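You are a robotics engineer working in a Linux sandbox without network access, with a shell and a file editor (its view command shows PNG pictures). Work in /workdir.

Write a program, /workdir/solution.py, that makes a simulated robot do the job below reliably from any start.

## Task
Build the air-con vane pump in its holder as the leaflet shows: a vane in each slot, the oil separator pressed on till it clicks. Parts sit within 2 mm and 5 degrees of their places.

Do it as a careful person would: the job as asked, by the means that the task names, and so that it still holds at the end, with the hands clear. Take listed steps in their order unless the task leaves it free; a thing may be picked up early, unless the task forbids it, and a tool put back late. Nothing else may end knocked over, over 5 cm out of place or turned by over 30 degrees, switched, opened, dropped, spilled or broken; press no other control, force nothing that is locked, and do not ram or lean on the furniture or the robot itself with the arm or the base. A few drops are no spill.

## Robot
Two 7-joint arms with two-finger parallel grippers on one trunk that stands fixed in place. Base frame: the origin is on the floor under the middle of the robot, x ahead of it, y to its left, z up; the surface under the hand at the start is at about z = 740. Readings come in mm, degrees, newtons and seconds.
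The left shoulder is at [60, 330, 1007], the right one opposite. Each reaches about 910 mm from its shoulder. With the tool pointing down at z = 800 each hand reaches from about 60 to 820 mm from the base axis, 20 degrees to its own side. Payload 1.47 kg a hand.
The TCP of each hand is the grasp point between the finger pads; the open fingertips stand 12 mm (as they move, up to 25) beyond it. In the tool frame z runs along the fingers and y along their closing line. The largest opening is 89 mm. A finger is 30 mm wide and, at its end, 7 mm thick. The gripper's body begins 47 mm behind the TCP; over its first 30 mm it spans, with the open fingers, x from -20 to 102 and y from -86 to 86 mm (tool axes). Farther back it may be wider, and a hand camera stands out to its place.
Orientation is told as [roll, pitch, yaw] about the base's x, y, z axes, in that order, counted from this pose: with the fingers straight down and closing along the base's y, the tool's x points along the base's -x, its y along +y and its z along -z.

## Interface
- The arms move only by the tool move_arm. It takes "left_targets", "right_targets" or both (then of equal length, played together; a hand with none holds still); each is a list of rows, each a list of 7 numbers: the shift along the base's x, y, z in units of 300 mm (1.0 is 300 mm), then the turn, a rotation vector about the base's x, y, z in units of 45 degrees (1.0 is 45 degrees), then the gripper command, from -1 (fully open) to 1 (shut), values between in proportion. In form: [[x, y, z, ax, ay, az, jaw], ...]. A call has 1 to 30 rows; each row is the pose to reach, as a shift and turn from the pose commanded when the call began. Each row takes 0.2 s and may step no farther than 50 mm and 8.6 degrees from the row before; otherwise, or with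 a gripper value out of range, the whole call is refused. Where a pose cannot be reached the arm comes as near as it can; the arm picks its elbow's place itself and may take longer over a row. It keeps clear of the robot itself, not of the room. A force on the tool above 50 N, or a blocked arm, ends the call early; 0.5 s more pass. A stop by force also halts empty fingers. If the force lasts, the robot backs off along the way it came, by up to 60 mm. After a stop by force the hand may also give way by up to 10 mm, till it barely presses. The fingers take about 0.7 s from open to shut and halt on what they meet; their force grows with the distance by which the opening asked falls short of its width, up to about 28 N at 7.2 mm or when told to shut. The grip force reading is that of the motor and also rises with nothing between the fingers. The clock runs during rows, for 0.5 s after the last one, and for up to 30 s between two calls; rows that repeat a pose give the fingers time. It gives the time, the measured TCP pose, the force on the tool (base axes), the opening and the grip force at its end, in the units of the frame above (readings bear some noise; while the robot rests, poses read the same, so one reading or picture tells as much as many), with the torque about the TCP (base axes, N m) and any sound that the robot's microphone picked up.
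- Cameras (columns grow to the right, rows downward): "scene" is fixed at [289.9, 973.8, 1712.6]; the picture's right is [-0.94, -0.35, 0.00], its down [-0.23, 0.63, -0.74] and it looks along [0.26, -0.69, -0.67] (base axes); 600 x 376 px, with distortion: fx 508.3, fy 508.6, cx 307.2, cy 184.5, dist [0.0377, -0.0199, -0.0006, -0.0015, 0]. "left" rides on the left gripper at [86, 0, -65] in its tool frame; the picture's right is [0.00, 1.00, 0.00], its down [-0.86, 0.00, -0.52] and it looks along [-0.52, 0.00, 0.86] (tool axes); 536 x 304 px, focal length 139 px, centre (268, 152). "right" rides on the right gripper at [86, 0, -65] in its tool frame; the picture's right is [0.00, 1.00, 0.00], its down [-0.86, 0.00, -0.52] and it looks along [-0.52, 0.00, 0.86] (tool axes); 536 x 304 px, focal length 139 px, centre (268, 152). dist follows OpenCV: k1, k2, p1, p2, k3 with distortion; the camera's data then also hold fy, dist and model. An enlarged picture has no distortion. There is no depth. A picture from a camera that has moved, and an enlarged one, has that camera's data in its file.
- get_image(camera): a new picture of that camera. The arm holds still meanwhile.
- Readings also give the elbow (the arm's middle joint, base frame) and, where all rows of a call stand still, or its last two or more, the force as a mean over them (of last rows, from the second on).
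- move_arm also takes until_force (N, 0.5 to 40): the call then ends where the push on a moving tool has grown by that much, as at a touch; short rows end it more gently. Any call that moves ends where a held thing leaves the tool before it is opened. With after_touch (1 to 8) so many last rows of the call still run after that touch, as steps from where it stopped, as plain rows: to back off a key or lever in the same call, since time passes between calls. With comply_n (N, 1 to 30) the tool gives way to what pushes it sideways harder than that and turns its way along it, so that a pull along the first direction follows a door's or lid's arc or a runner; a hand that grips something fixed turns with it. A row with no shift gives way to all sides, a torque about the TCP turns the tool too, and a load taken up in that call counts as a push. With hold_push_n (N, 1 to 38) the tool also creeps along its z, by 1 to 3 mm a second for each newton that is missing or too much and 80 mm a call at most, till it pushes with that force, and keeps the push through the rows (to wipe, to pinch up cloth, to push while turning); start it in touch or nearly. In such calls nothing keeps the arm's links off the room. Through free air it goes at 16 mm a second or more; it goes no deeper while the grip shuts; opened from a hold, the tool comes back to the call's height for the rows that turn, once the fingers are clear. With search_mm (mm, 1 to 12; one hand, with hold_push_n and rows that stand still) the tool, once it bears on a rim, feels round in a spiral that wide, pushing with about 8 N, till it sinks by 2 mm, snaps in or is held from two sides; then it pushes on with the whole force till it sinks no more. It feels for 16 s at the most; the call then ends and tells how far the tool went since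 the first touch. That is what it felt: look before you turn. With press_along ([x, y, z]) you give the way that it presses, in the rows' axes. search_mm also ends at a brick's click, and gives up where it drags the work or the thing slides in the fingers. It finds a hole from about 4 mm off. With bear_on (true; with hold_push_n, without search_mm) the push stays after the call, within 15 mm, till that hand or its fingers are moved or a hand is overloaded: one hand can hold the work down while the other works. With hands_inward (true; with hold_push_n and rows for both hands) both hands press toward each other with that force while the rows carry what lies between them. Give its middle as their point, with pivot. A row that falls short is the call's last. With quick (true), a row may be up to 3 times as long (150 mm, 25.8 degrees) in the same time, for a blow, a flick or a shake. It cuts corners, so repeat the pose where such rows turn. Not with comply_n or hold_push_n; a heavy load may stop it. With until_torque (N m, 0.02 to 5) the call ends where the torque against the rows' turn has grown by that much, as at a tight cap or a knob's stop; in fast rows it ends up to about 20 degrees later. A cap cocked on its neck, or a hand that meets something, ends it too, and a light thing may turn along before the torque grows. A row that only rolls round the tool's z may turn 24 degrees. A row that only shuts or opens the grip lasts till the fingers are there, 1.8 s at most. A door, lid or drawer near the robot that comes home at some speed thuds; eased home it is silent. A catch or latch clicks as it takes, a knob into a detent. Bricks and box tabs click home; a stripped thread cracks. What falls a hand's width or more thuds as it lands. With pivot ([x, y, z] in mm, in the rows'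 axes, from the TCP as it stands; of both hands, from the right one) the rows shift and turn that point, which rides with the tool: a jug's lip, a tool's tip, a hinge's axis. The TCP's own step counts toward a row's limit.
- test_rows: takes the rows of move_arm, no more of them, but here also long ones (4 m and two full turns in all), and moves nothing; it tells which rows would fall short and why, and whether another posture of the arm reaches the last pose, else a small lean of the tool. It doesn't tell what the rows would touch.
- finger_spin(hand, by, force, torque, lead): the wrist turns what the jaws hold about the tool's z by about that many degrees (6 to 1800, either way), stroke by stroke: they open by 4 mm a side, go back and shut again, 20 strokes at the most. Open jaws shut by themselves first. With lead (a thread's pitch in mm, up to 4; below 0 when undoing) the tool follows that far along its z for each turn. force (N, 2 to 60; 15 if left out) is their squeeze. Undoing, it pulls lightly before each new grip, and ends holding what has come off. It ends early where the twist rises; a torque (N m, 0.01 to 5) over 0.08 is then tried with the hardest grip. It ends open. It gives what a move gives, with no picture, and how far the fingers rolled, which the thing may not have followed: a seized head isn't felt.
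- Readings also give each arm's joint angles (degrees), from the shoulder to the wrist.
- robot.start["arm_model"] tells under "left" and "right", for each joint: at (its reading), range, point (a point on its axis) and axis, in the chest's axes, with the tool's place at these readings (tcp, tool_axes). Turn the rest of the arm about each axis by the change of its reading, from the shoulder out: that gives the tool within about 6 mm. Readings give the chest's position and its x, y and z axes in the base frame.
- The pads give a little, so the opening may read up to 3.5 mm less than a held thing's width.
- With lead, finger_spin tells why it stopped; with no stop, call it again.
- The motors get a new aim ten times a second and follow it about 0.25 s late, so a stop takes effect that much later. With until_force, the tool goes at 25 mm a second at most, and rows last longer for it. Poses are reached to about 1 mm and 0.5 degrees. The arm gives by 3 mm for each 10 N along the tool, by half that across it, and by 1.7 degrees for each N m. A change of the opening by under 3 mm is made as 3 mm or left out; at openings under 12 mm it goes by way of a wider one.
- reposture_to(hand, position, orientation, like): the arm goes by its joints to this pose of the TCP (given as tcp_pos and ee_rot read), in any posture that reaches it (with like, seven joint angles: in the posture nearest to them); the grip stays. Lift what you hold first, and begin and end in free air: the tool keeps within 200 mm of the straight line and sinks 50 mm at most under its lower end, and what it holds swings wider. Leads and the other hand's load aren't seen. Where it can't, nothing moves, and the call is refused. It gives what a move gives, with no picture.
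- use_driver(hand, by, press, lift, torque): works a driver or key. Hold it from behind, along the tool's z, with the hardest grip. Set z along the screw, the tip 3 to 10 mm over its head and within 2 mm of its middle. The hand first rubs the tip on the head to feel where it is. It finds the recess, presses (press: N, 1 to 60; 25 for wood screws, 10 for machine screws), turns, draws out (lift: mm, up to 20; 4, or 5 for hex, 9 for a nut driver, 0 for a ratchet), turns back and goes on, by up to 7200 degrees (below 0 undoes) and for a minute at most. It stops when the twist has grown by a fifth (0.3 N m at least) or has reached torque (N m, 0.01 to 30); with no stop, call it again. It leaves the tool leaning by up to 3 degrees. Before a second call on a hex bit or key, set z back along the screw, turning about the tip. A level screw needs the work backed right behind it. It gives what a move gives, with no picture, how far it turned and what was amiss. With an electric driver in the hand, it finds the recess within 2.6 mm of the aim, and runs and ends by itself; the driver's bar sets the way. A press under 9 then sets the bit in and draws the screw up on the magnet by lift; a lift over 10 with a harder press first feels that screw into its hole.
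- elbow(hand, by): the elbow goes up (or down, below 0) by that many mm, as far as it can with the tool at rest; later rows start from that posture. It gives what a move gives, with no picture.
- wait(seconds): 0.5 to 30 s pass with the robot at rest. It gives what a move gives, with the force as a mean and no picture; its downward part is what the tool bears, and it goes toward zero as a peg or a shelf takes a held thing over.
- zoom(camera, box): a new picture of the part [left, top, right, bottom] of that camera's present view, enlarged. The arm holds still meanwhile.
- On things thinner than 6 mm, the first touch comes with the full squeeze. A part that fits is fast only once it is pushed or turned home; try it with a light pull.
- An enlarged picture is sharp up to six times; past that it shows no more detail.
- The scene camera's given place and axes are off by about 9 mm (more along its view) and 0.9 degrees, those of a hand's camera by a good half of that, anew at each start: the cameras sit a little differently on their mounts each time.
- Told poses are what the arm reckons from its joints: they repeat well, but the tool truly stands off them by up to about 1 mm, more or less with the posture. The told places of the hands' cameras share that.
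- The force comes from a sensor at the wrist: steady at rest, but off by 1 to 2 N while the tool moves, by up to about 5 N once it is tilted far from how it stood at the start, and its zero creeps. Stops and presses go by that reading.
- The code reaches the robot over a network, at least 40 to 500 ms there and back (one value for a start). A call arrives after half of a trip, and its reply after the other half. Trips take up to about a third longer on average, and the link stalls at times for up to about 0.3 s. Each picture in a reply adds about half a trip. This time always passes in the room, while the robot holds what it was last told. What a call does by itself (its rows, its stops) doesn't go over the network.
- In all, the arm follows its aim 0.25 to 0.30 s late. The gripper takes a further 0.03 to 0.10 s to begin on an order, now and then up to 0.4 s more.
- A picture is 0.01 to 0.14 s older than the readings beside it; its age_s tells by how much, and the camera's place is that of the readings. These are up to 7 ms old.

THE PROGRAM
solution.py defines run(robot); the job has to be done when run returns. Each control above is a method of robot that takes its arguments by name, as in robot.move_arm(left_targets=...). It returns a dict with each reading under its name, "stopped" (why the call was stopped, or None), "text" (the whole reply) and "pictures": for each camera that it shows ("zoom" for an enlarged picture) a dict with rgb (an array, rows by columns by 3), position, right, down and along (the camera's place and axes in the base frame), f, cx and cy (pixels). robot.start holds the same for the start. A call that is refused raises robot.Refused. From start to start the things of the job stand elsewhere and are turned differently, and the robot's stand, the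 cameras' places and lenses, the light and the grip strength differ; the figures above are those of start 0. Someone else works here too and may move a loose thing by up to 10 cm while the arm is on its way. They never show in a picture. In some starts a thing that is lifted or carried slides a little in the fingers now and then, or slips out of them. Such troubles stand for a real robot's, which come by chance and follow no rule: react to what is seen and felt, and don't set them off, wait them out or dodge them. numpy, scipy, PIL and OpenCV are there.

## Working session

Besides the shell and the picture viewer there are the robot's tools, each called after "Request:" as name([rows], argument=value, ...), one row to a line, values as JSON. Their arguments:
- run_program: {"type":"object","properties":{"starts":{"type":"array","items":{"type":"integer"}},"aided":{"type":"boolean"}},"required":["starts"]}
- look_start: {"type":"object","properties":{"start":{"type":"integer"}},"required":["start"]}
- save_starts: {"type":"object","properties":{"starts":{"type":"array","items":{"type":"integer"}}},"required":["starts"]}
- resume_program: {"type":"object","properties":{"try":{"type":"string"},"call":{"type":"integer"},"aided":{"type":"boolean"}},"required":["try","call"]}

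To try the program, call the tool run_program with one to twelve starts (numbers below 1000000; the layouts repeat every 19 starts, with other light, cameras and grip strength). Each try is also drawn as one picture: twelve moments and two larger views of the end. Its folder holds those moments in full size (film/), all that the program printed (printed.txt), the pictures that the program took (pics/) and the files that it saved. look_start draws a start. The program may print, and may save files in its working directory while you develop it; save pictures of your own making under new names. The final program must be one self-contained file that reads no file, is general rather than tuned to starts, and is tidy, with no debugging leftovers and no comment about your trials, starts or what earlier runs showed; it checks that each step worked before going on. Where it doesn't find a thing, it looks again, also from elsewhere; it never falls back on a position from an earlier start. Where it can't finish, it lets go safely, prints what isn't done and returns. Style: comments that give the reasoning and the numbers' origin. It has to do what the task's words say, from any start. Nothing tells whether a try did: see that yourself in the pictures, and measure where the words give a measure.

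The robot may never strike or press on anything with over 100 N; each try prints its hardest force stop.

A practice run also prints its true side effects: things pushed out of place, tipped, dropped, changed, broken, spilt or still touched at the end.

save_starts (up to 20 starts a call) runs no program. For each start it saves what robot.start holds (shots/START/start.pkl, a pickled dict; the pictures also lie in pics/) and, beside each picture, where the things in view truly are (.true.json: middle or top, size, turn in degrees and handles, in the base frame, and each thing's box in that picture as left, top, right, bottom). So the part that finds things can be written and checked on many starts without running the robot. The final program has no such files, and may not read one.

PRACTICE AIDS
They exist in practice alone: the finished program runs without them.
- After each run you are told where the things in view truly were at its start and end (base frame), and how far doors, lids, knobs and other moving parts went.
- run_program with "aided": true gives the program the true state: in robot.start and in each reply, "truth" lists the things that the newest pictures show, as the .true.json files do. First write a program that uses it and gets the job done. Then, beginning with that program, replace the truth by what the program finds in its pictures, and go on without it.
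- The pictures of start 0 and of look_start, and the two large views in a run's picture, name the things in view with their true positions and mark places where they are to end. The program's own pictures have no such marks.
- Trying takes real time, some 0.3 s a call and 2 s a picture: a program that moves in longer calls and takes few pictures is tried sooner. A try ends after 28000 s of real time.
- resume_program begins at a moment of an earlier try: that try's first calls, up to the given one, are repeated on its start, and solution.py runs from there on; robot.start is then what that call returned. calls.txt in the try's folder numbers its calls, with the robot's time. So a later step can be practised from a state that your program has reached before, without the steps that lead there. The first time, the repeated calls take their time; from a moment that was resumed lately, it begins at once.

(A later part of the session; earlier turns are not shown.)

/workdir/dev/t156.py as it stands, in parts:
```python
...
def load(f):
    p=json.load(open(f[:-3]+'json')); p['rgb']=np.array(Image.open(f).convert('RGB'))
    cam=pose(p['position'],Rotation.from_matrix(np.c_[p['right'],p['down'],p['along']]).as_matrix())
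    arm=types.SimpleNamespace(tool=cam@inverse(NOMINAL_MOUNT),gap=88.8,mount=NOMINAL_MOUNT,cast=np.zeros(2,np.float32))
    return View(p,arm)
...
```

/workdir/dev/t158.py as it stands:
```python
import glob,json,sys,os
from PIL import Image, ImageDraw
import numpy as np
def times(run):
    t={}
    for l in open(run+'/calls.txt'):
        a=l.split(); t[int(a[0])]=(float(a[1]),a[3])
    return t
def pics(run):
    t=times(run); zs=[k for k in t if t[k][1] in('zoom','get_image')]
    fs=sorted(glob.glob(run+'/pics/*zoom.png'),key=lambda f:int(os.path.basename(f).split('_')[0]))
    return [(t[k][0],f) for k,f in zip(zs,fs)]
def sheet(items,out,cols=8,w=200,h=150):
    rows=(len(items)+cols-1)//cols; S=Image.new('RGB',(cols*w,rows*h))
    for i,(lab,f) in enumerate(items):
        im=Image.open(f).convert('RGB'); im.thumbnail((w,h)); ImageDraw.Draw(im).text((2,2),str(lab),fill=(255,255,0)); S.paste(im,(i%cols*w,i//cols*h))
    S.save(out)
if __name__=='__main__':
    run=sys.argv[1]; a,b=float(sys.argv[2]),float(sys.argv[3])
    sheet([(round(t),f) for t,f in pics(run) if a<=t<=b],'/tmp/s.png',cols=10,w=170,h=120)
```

View /tmp/s209.png

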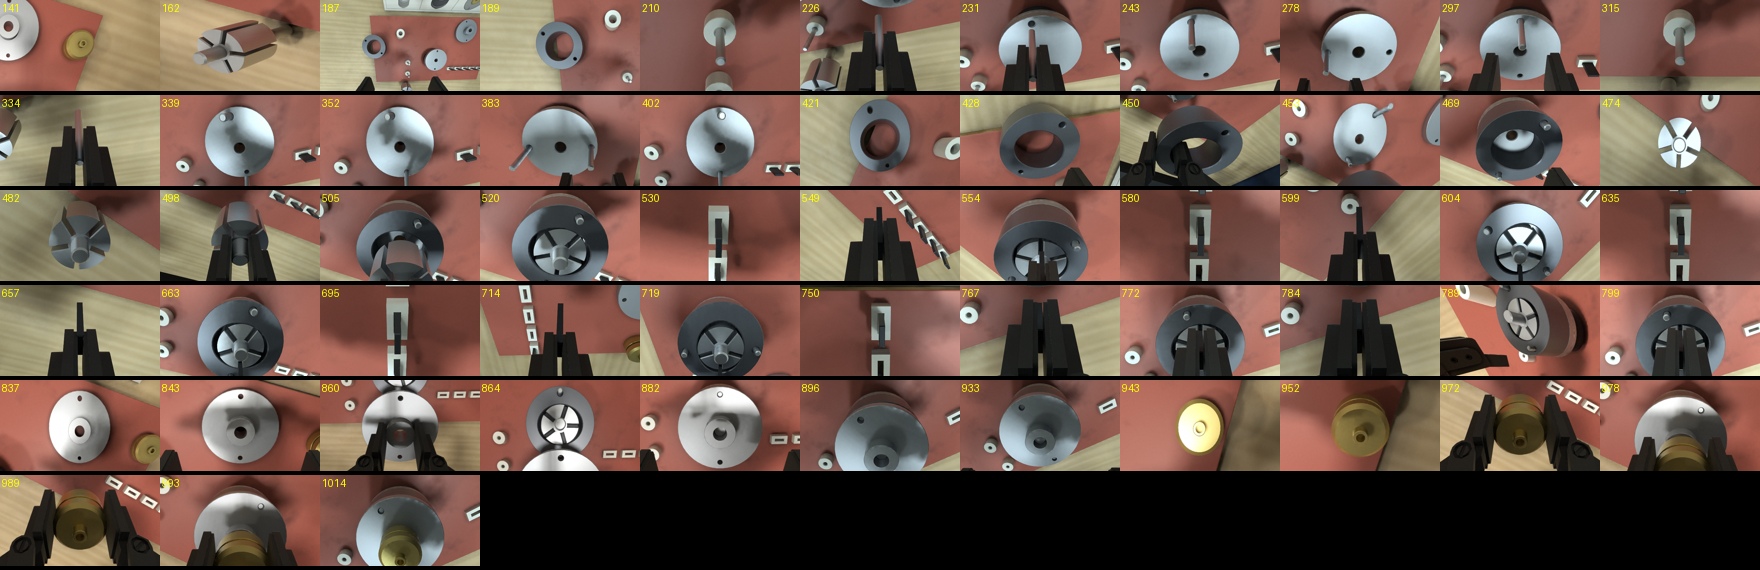

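View /tmp/s210.png

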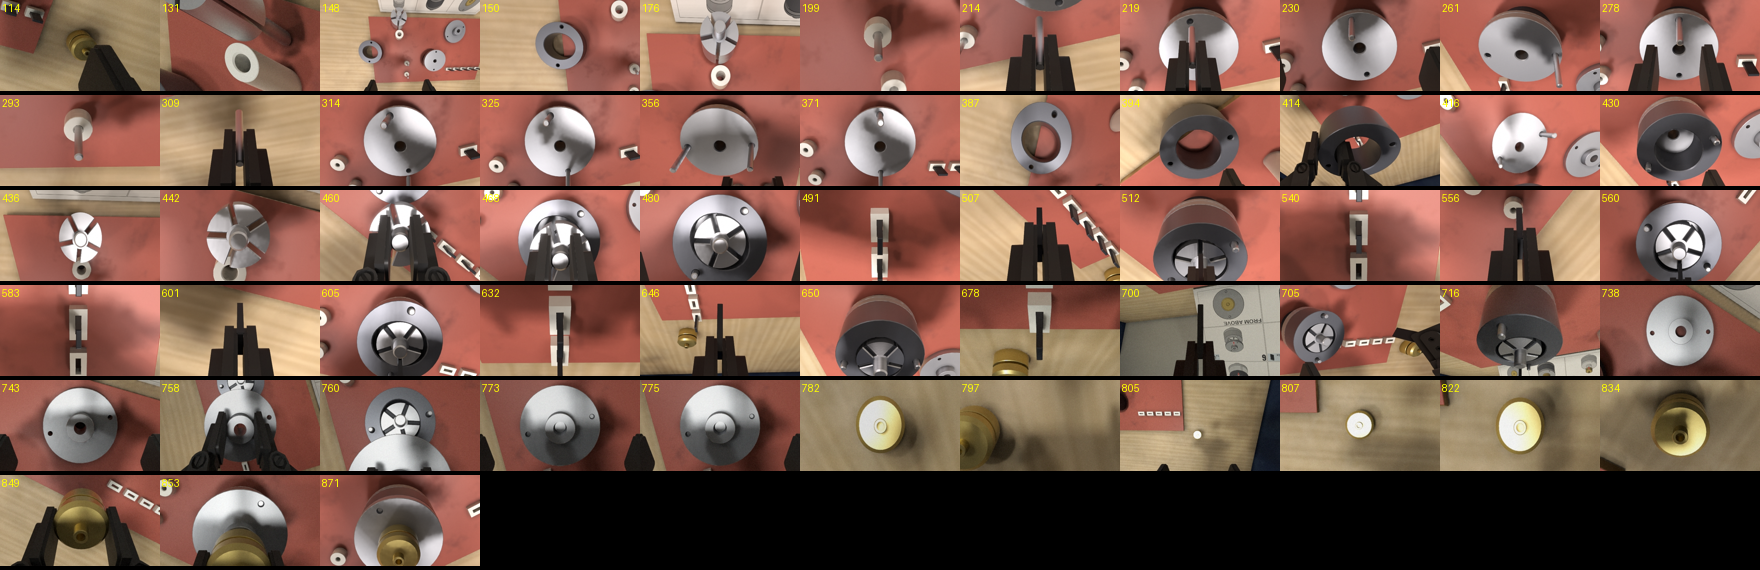

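View /tmp/s213.png

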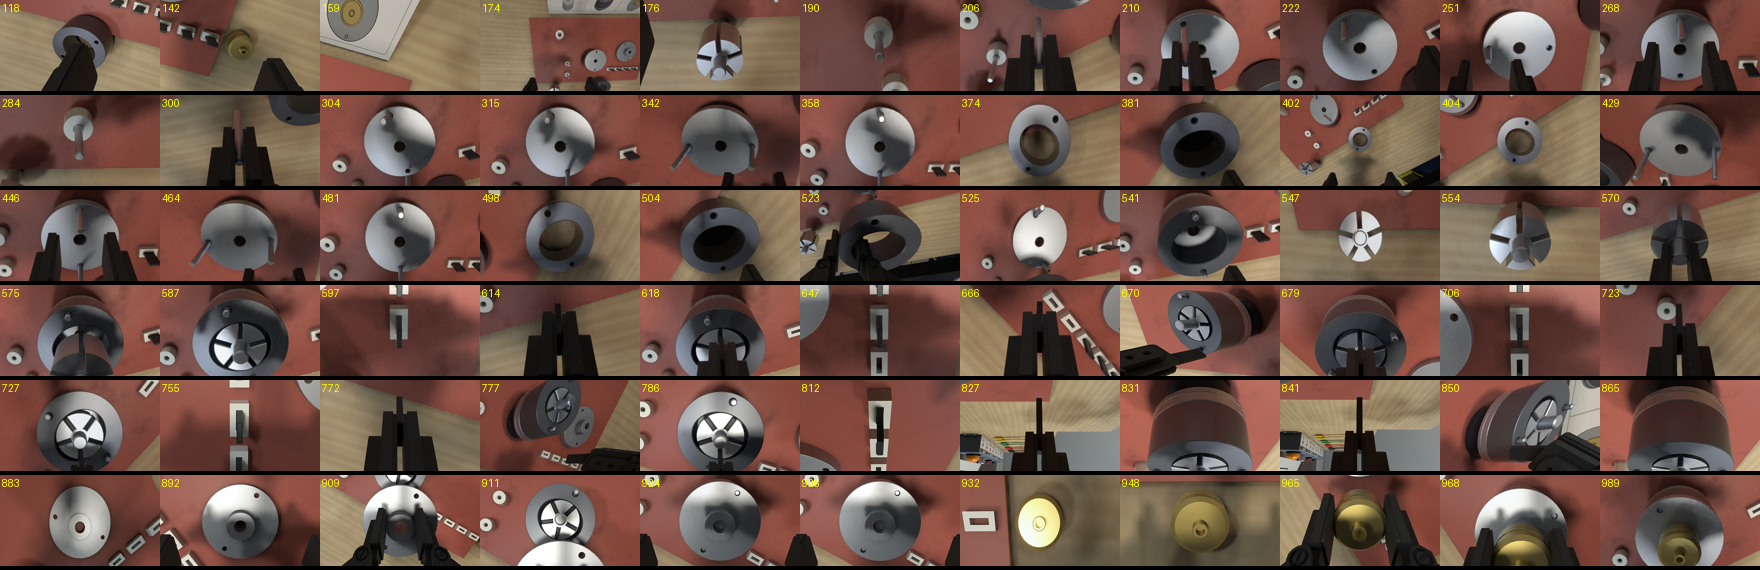

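View /tmp/s214.png

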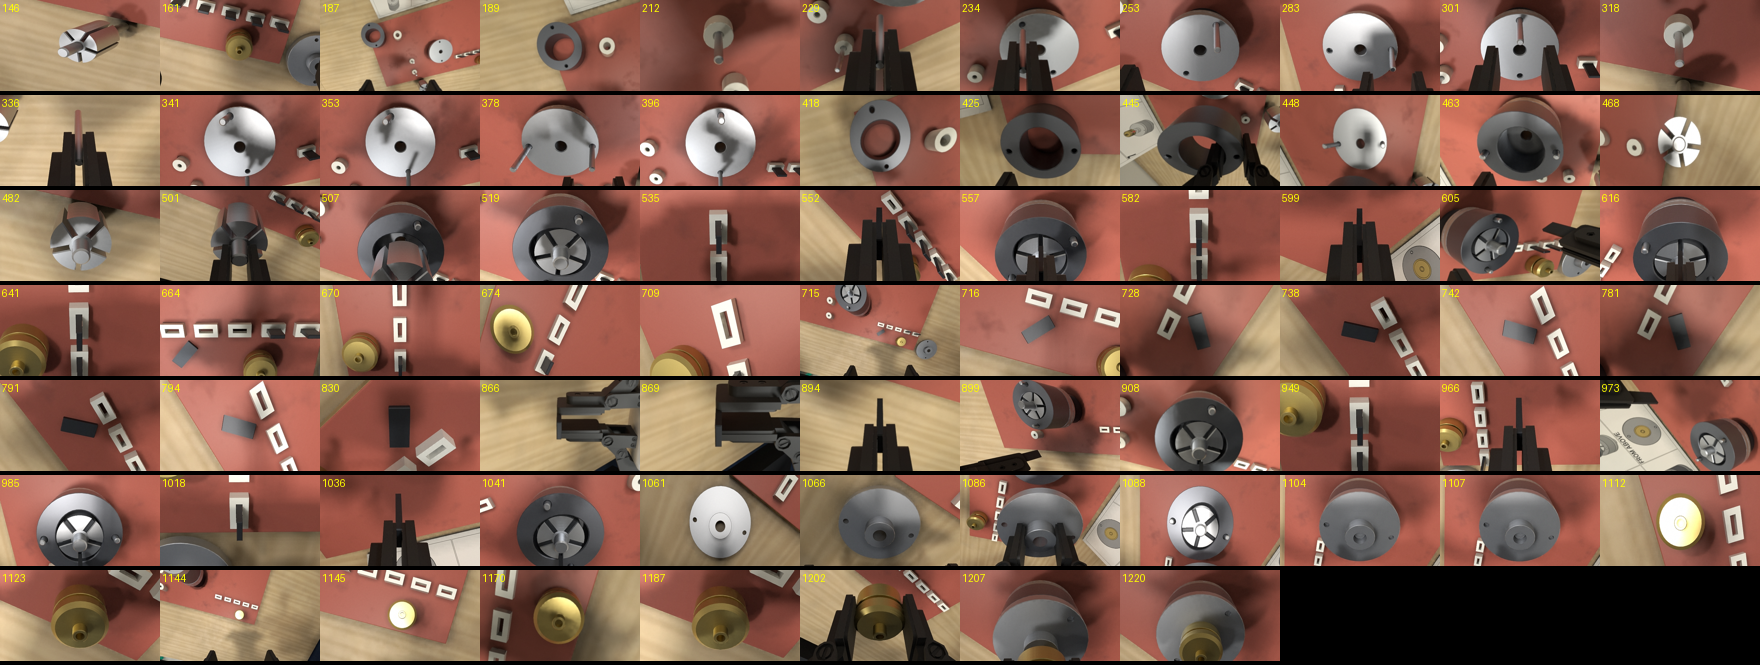

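View /tmp/s215.png

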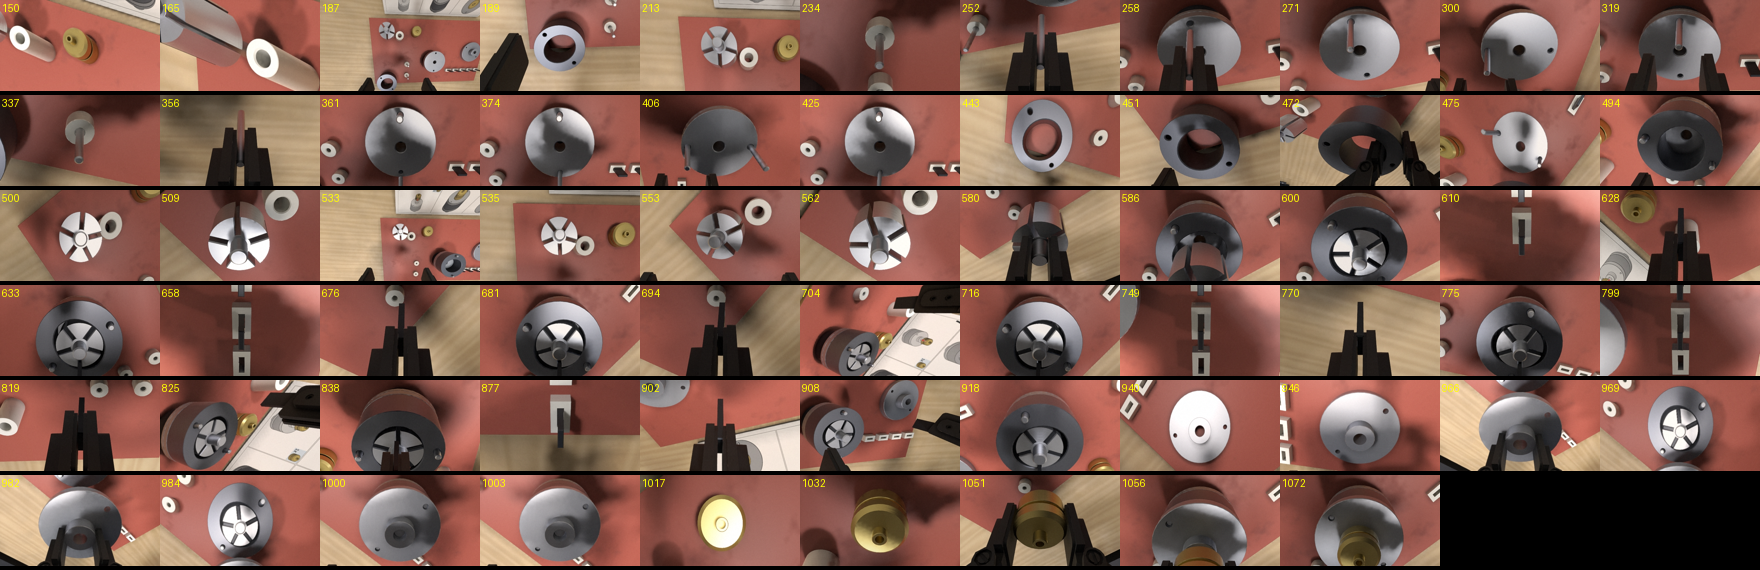

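```bash
cd /workdir && python3 - <<'E'
import sys; sys.path.insert(0,'dev')
from t158 import *
for s in (200,207,208,209,210,211,212,213,214,215,216):
    p=pics(f'runs/062_start{s}')
    print(s,[round(t) for t,f in p if t>240 and json.load(open(f[:-3]+'json'))['f']<220])
it=[]
for s,tt in ((209,864),(210,760),(200,None)):
    p=pics(f'runs/062_start{s}')
    if tt: it.append((s,min(p,key=lambda a:abs(a[0]-tt))[1]))
S=Image.new('RGB',(1600,800))
for i,(s,f) in enumerate(it):
    im=np.array(Image.open(f).convert('RGB')); print(im.shape)
    h,w=im.shape[:2]; c=im[int(h*.15):int(h*.72),int(w/2-h*.285):int(w/2+h*.285)]
    c=(255*(c/255)**0.55).astype(np.uint8)
    S.paste(Image.fromarray(c).resize((800,800),Image.BICUBIC),(800*i,0))
S.resize((1200,600)).save('/tmp/s.png')
sheet([(round(t),f) for t,f in pics('runs/062_start207')[-14:]]+[(round(t),f) for t,f in pics('runs/062_start208')[-41:]],'/tmp/s2.png',cols=11,w=160,h=95)
E
ls runs/062_start209/film
```

```text
200 []
207 []
208 []
209 []
210 [805]
211 []
212 [677, 1037]
213 [402]
214 [715, 1144]
215 [533]
216 []
(304, 536, 3)
(304, 536, 3)
00_0s.png
01_44s.png
02_76s.png
03_116s.png
04_177s.png
05_258s.png
06_323s.png
07_449s.png
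08_556s.png
09_771s.png
10_902s.png
11_1047s.png
```

View /tmp/s.png

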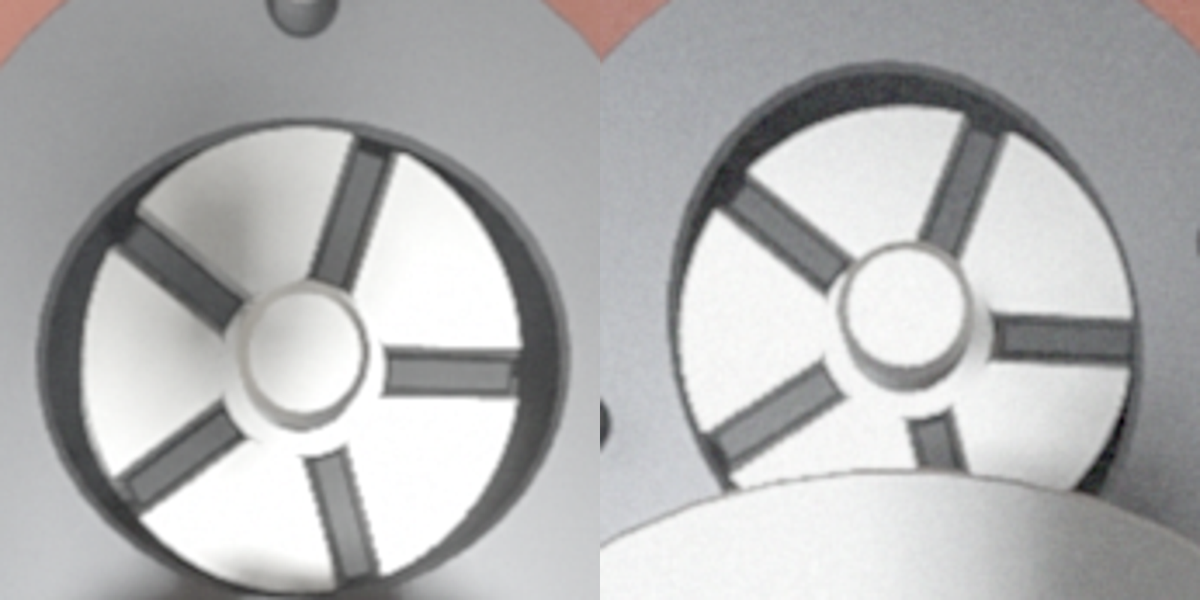

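View /tmp/s2.png

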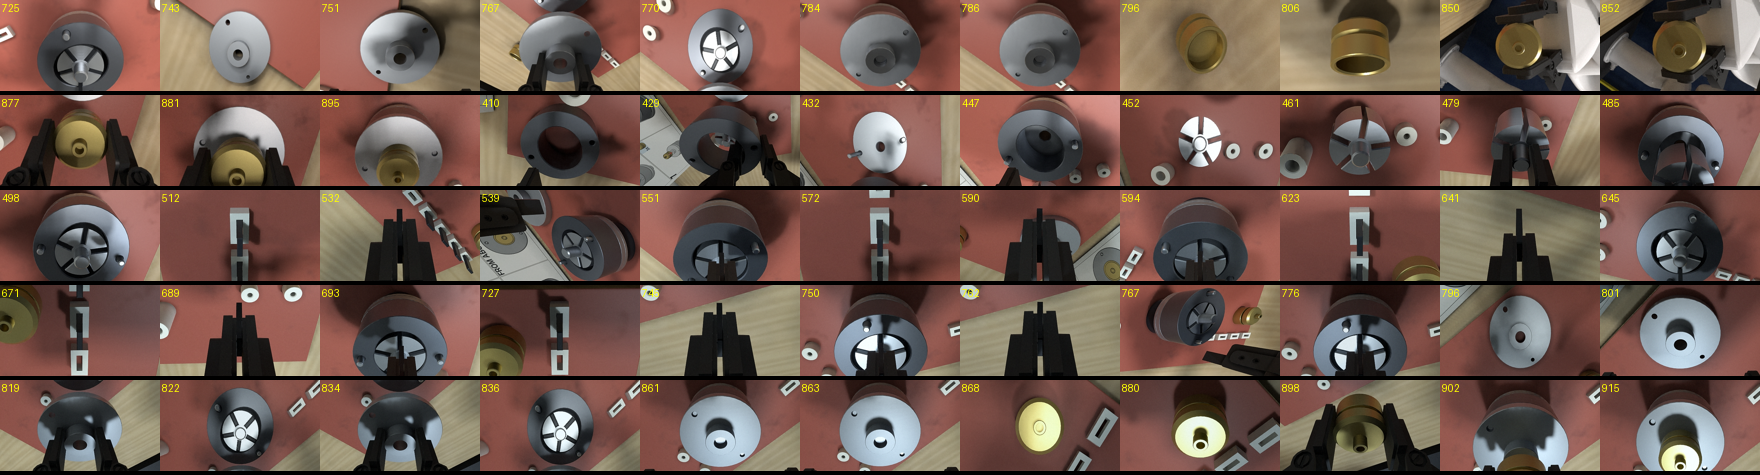

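```bash
cd /workdir && python3 - <<'E'
import sys; sys.path.insert(0,'dev')
from t158 import *
p=pics('runs/062_start211'); sheet([(round(t),f) for t,f in p[-14:]],'/tmp/s2.png',cols=7,w=160,h=95); print([round(t) for t,f in p[-14:]])
it=[(208,min(pics('runs/062_start208'),key=lambda a:abs(a[0]-836))[1]),(211,p[-8][1]),(213,min(pics('runs/062_start213'),key=lambda a:abs(a[0]-911))[1])]
S=Image.new('RGB',(1500,500))
for i,(s,f) in enumerate(it):
    im=np.array(Image.open(f).convert('RGB'))
    h,w=im.shape[:2]; c=im[int(h*.15):int(h*.8),int(w/2-h*.325):int(w/2+h*.325)]
    c=(255*(c/255)**0.5).astype(np.uint8)
    S.paste(Image.fromarray(c).resize((500,500),Image.BICUBIC),(500*i,0))
S.save('/tmp/s.png')
E
cmp solution.py runs/062_start216/solution.py && echo same; grep -nE "note\(|open\(|pickle|truth|imwrite|\.save\(|traceback|TODO|debug|trial|start [0-9]|earlier run|time\.sleep" solution.py; grep -n "print(" solution.py; grep -n "WOOD" solution.py; sed -n 1,45p solution.py
```

```text
[746, 753, 764, 783, 792, 815, 818, 831, 833, 839, 854, 875, 879, 898]
same
1151:    trials = (Thing("", shape, frame) for _, frame in scan(views, shape, frames, span, others, step=2.0))
1153:    for thing in itertools.islice((trial for trial in trials if -6 < clearance(trial, firm + ground) < 8), 5):
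2430:                print(f"Setback: {trouble}.")
2439:        print(f"Stopped: {trouble}.")
2442:    print(f"Not fitted: {', '.join(missing)}." if missing else "The pump is built.")
391:GREY, BRASS, WOOD, RED = range(4)
"""Builds the air-con vane pump in its holder, in the order of the leaflet:
two dowel pins, cylinder, rotor, five vanes, rear plate, oil separator.

Every part goes through the same cycle: find it, measure its pose by fitting the edges of its
model to enlarged pictures of a hand camera, choose a hand and a grasp that suit both its present
and its final place, measure it again in the fingers, feel it home, and look whether it sits.

Lengths are in mm, angles in degrees, forces in N. A pose is a 4 x 4 matrix. The sizes of the
parts, the board and the gripper were measured in rectified pictures of the hand cameras; the
table's height and the data of arms and cameras are those of the robot's description.
"""
import itertools
import re
from functools import lru_cache, partial

import cv2
import numpy as np
from scipy import ndimage
from scipy.spatial.transform import Rotation

UP = np.array([0.0, 0.0, 1.0])
TABLE_HEIGHT = 740.0


class Trouble(Exception):
    """A step didn't work; the caller may try it another way."""


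class Lost(Trouble):
    """The part isn't where it was thought to be."""


# ------------------------------------------------------------------------------------------------
# Poses
# ------------------------------------------------------------------------------------------------

def rot(vector):
    """Rotation matrix of a rotation vector."""
    return cv2.Rodrigues(np.radians(np.asarray(vector, float)))[0]


def rot_vector(matrix):
    return np.degrees(Rotation.from_matrix(matrix[:3, :3]).as_rotvec())
```

View /tmp/s.png

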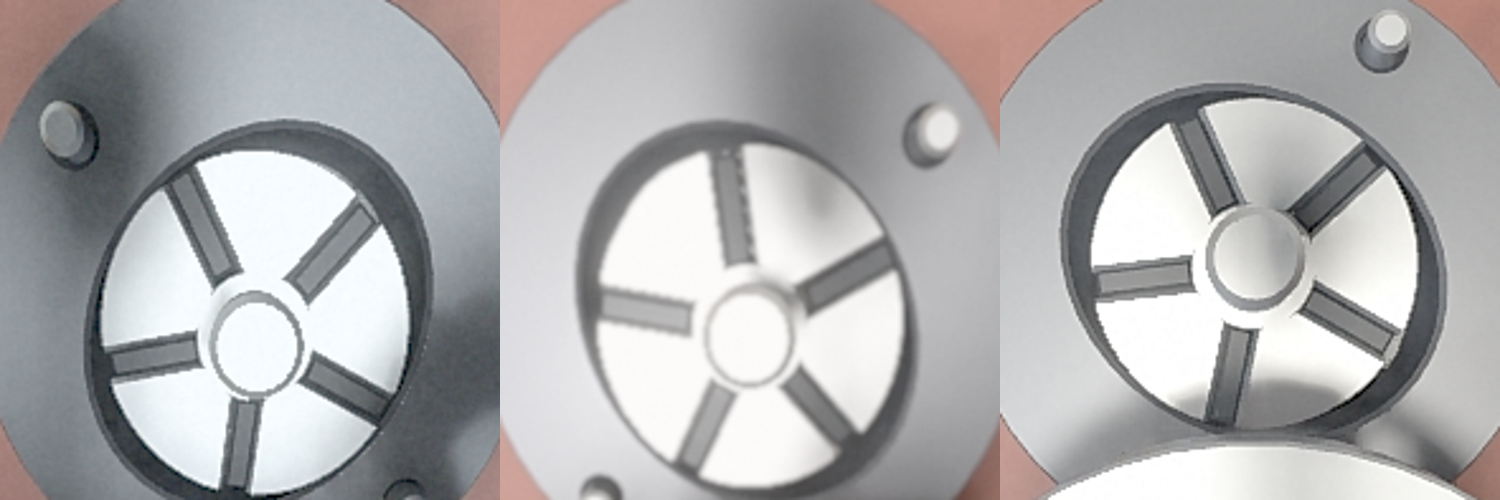

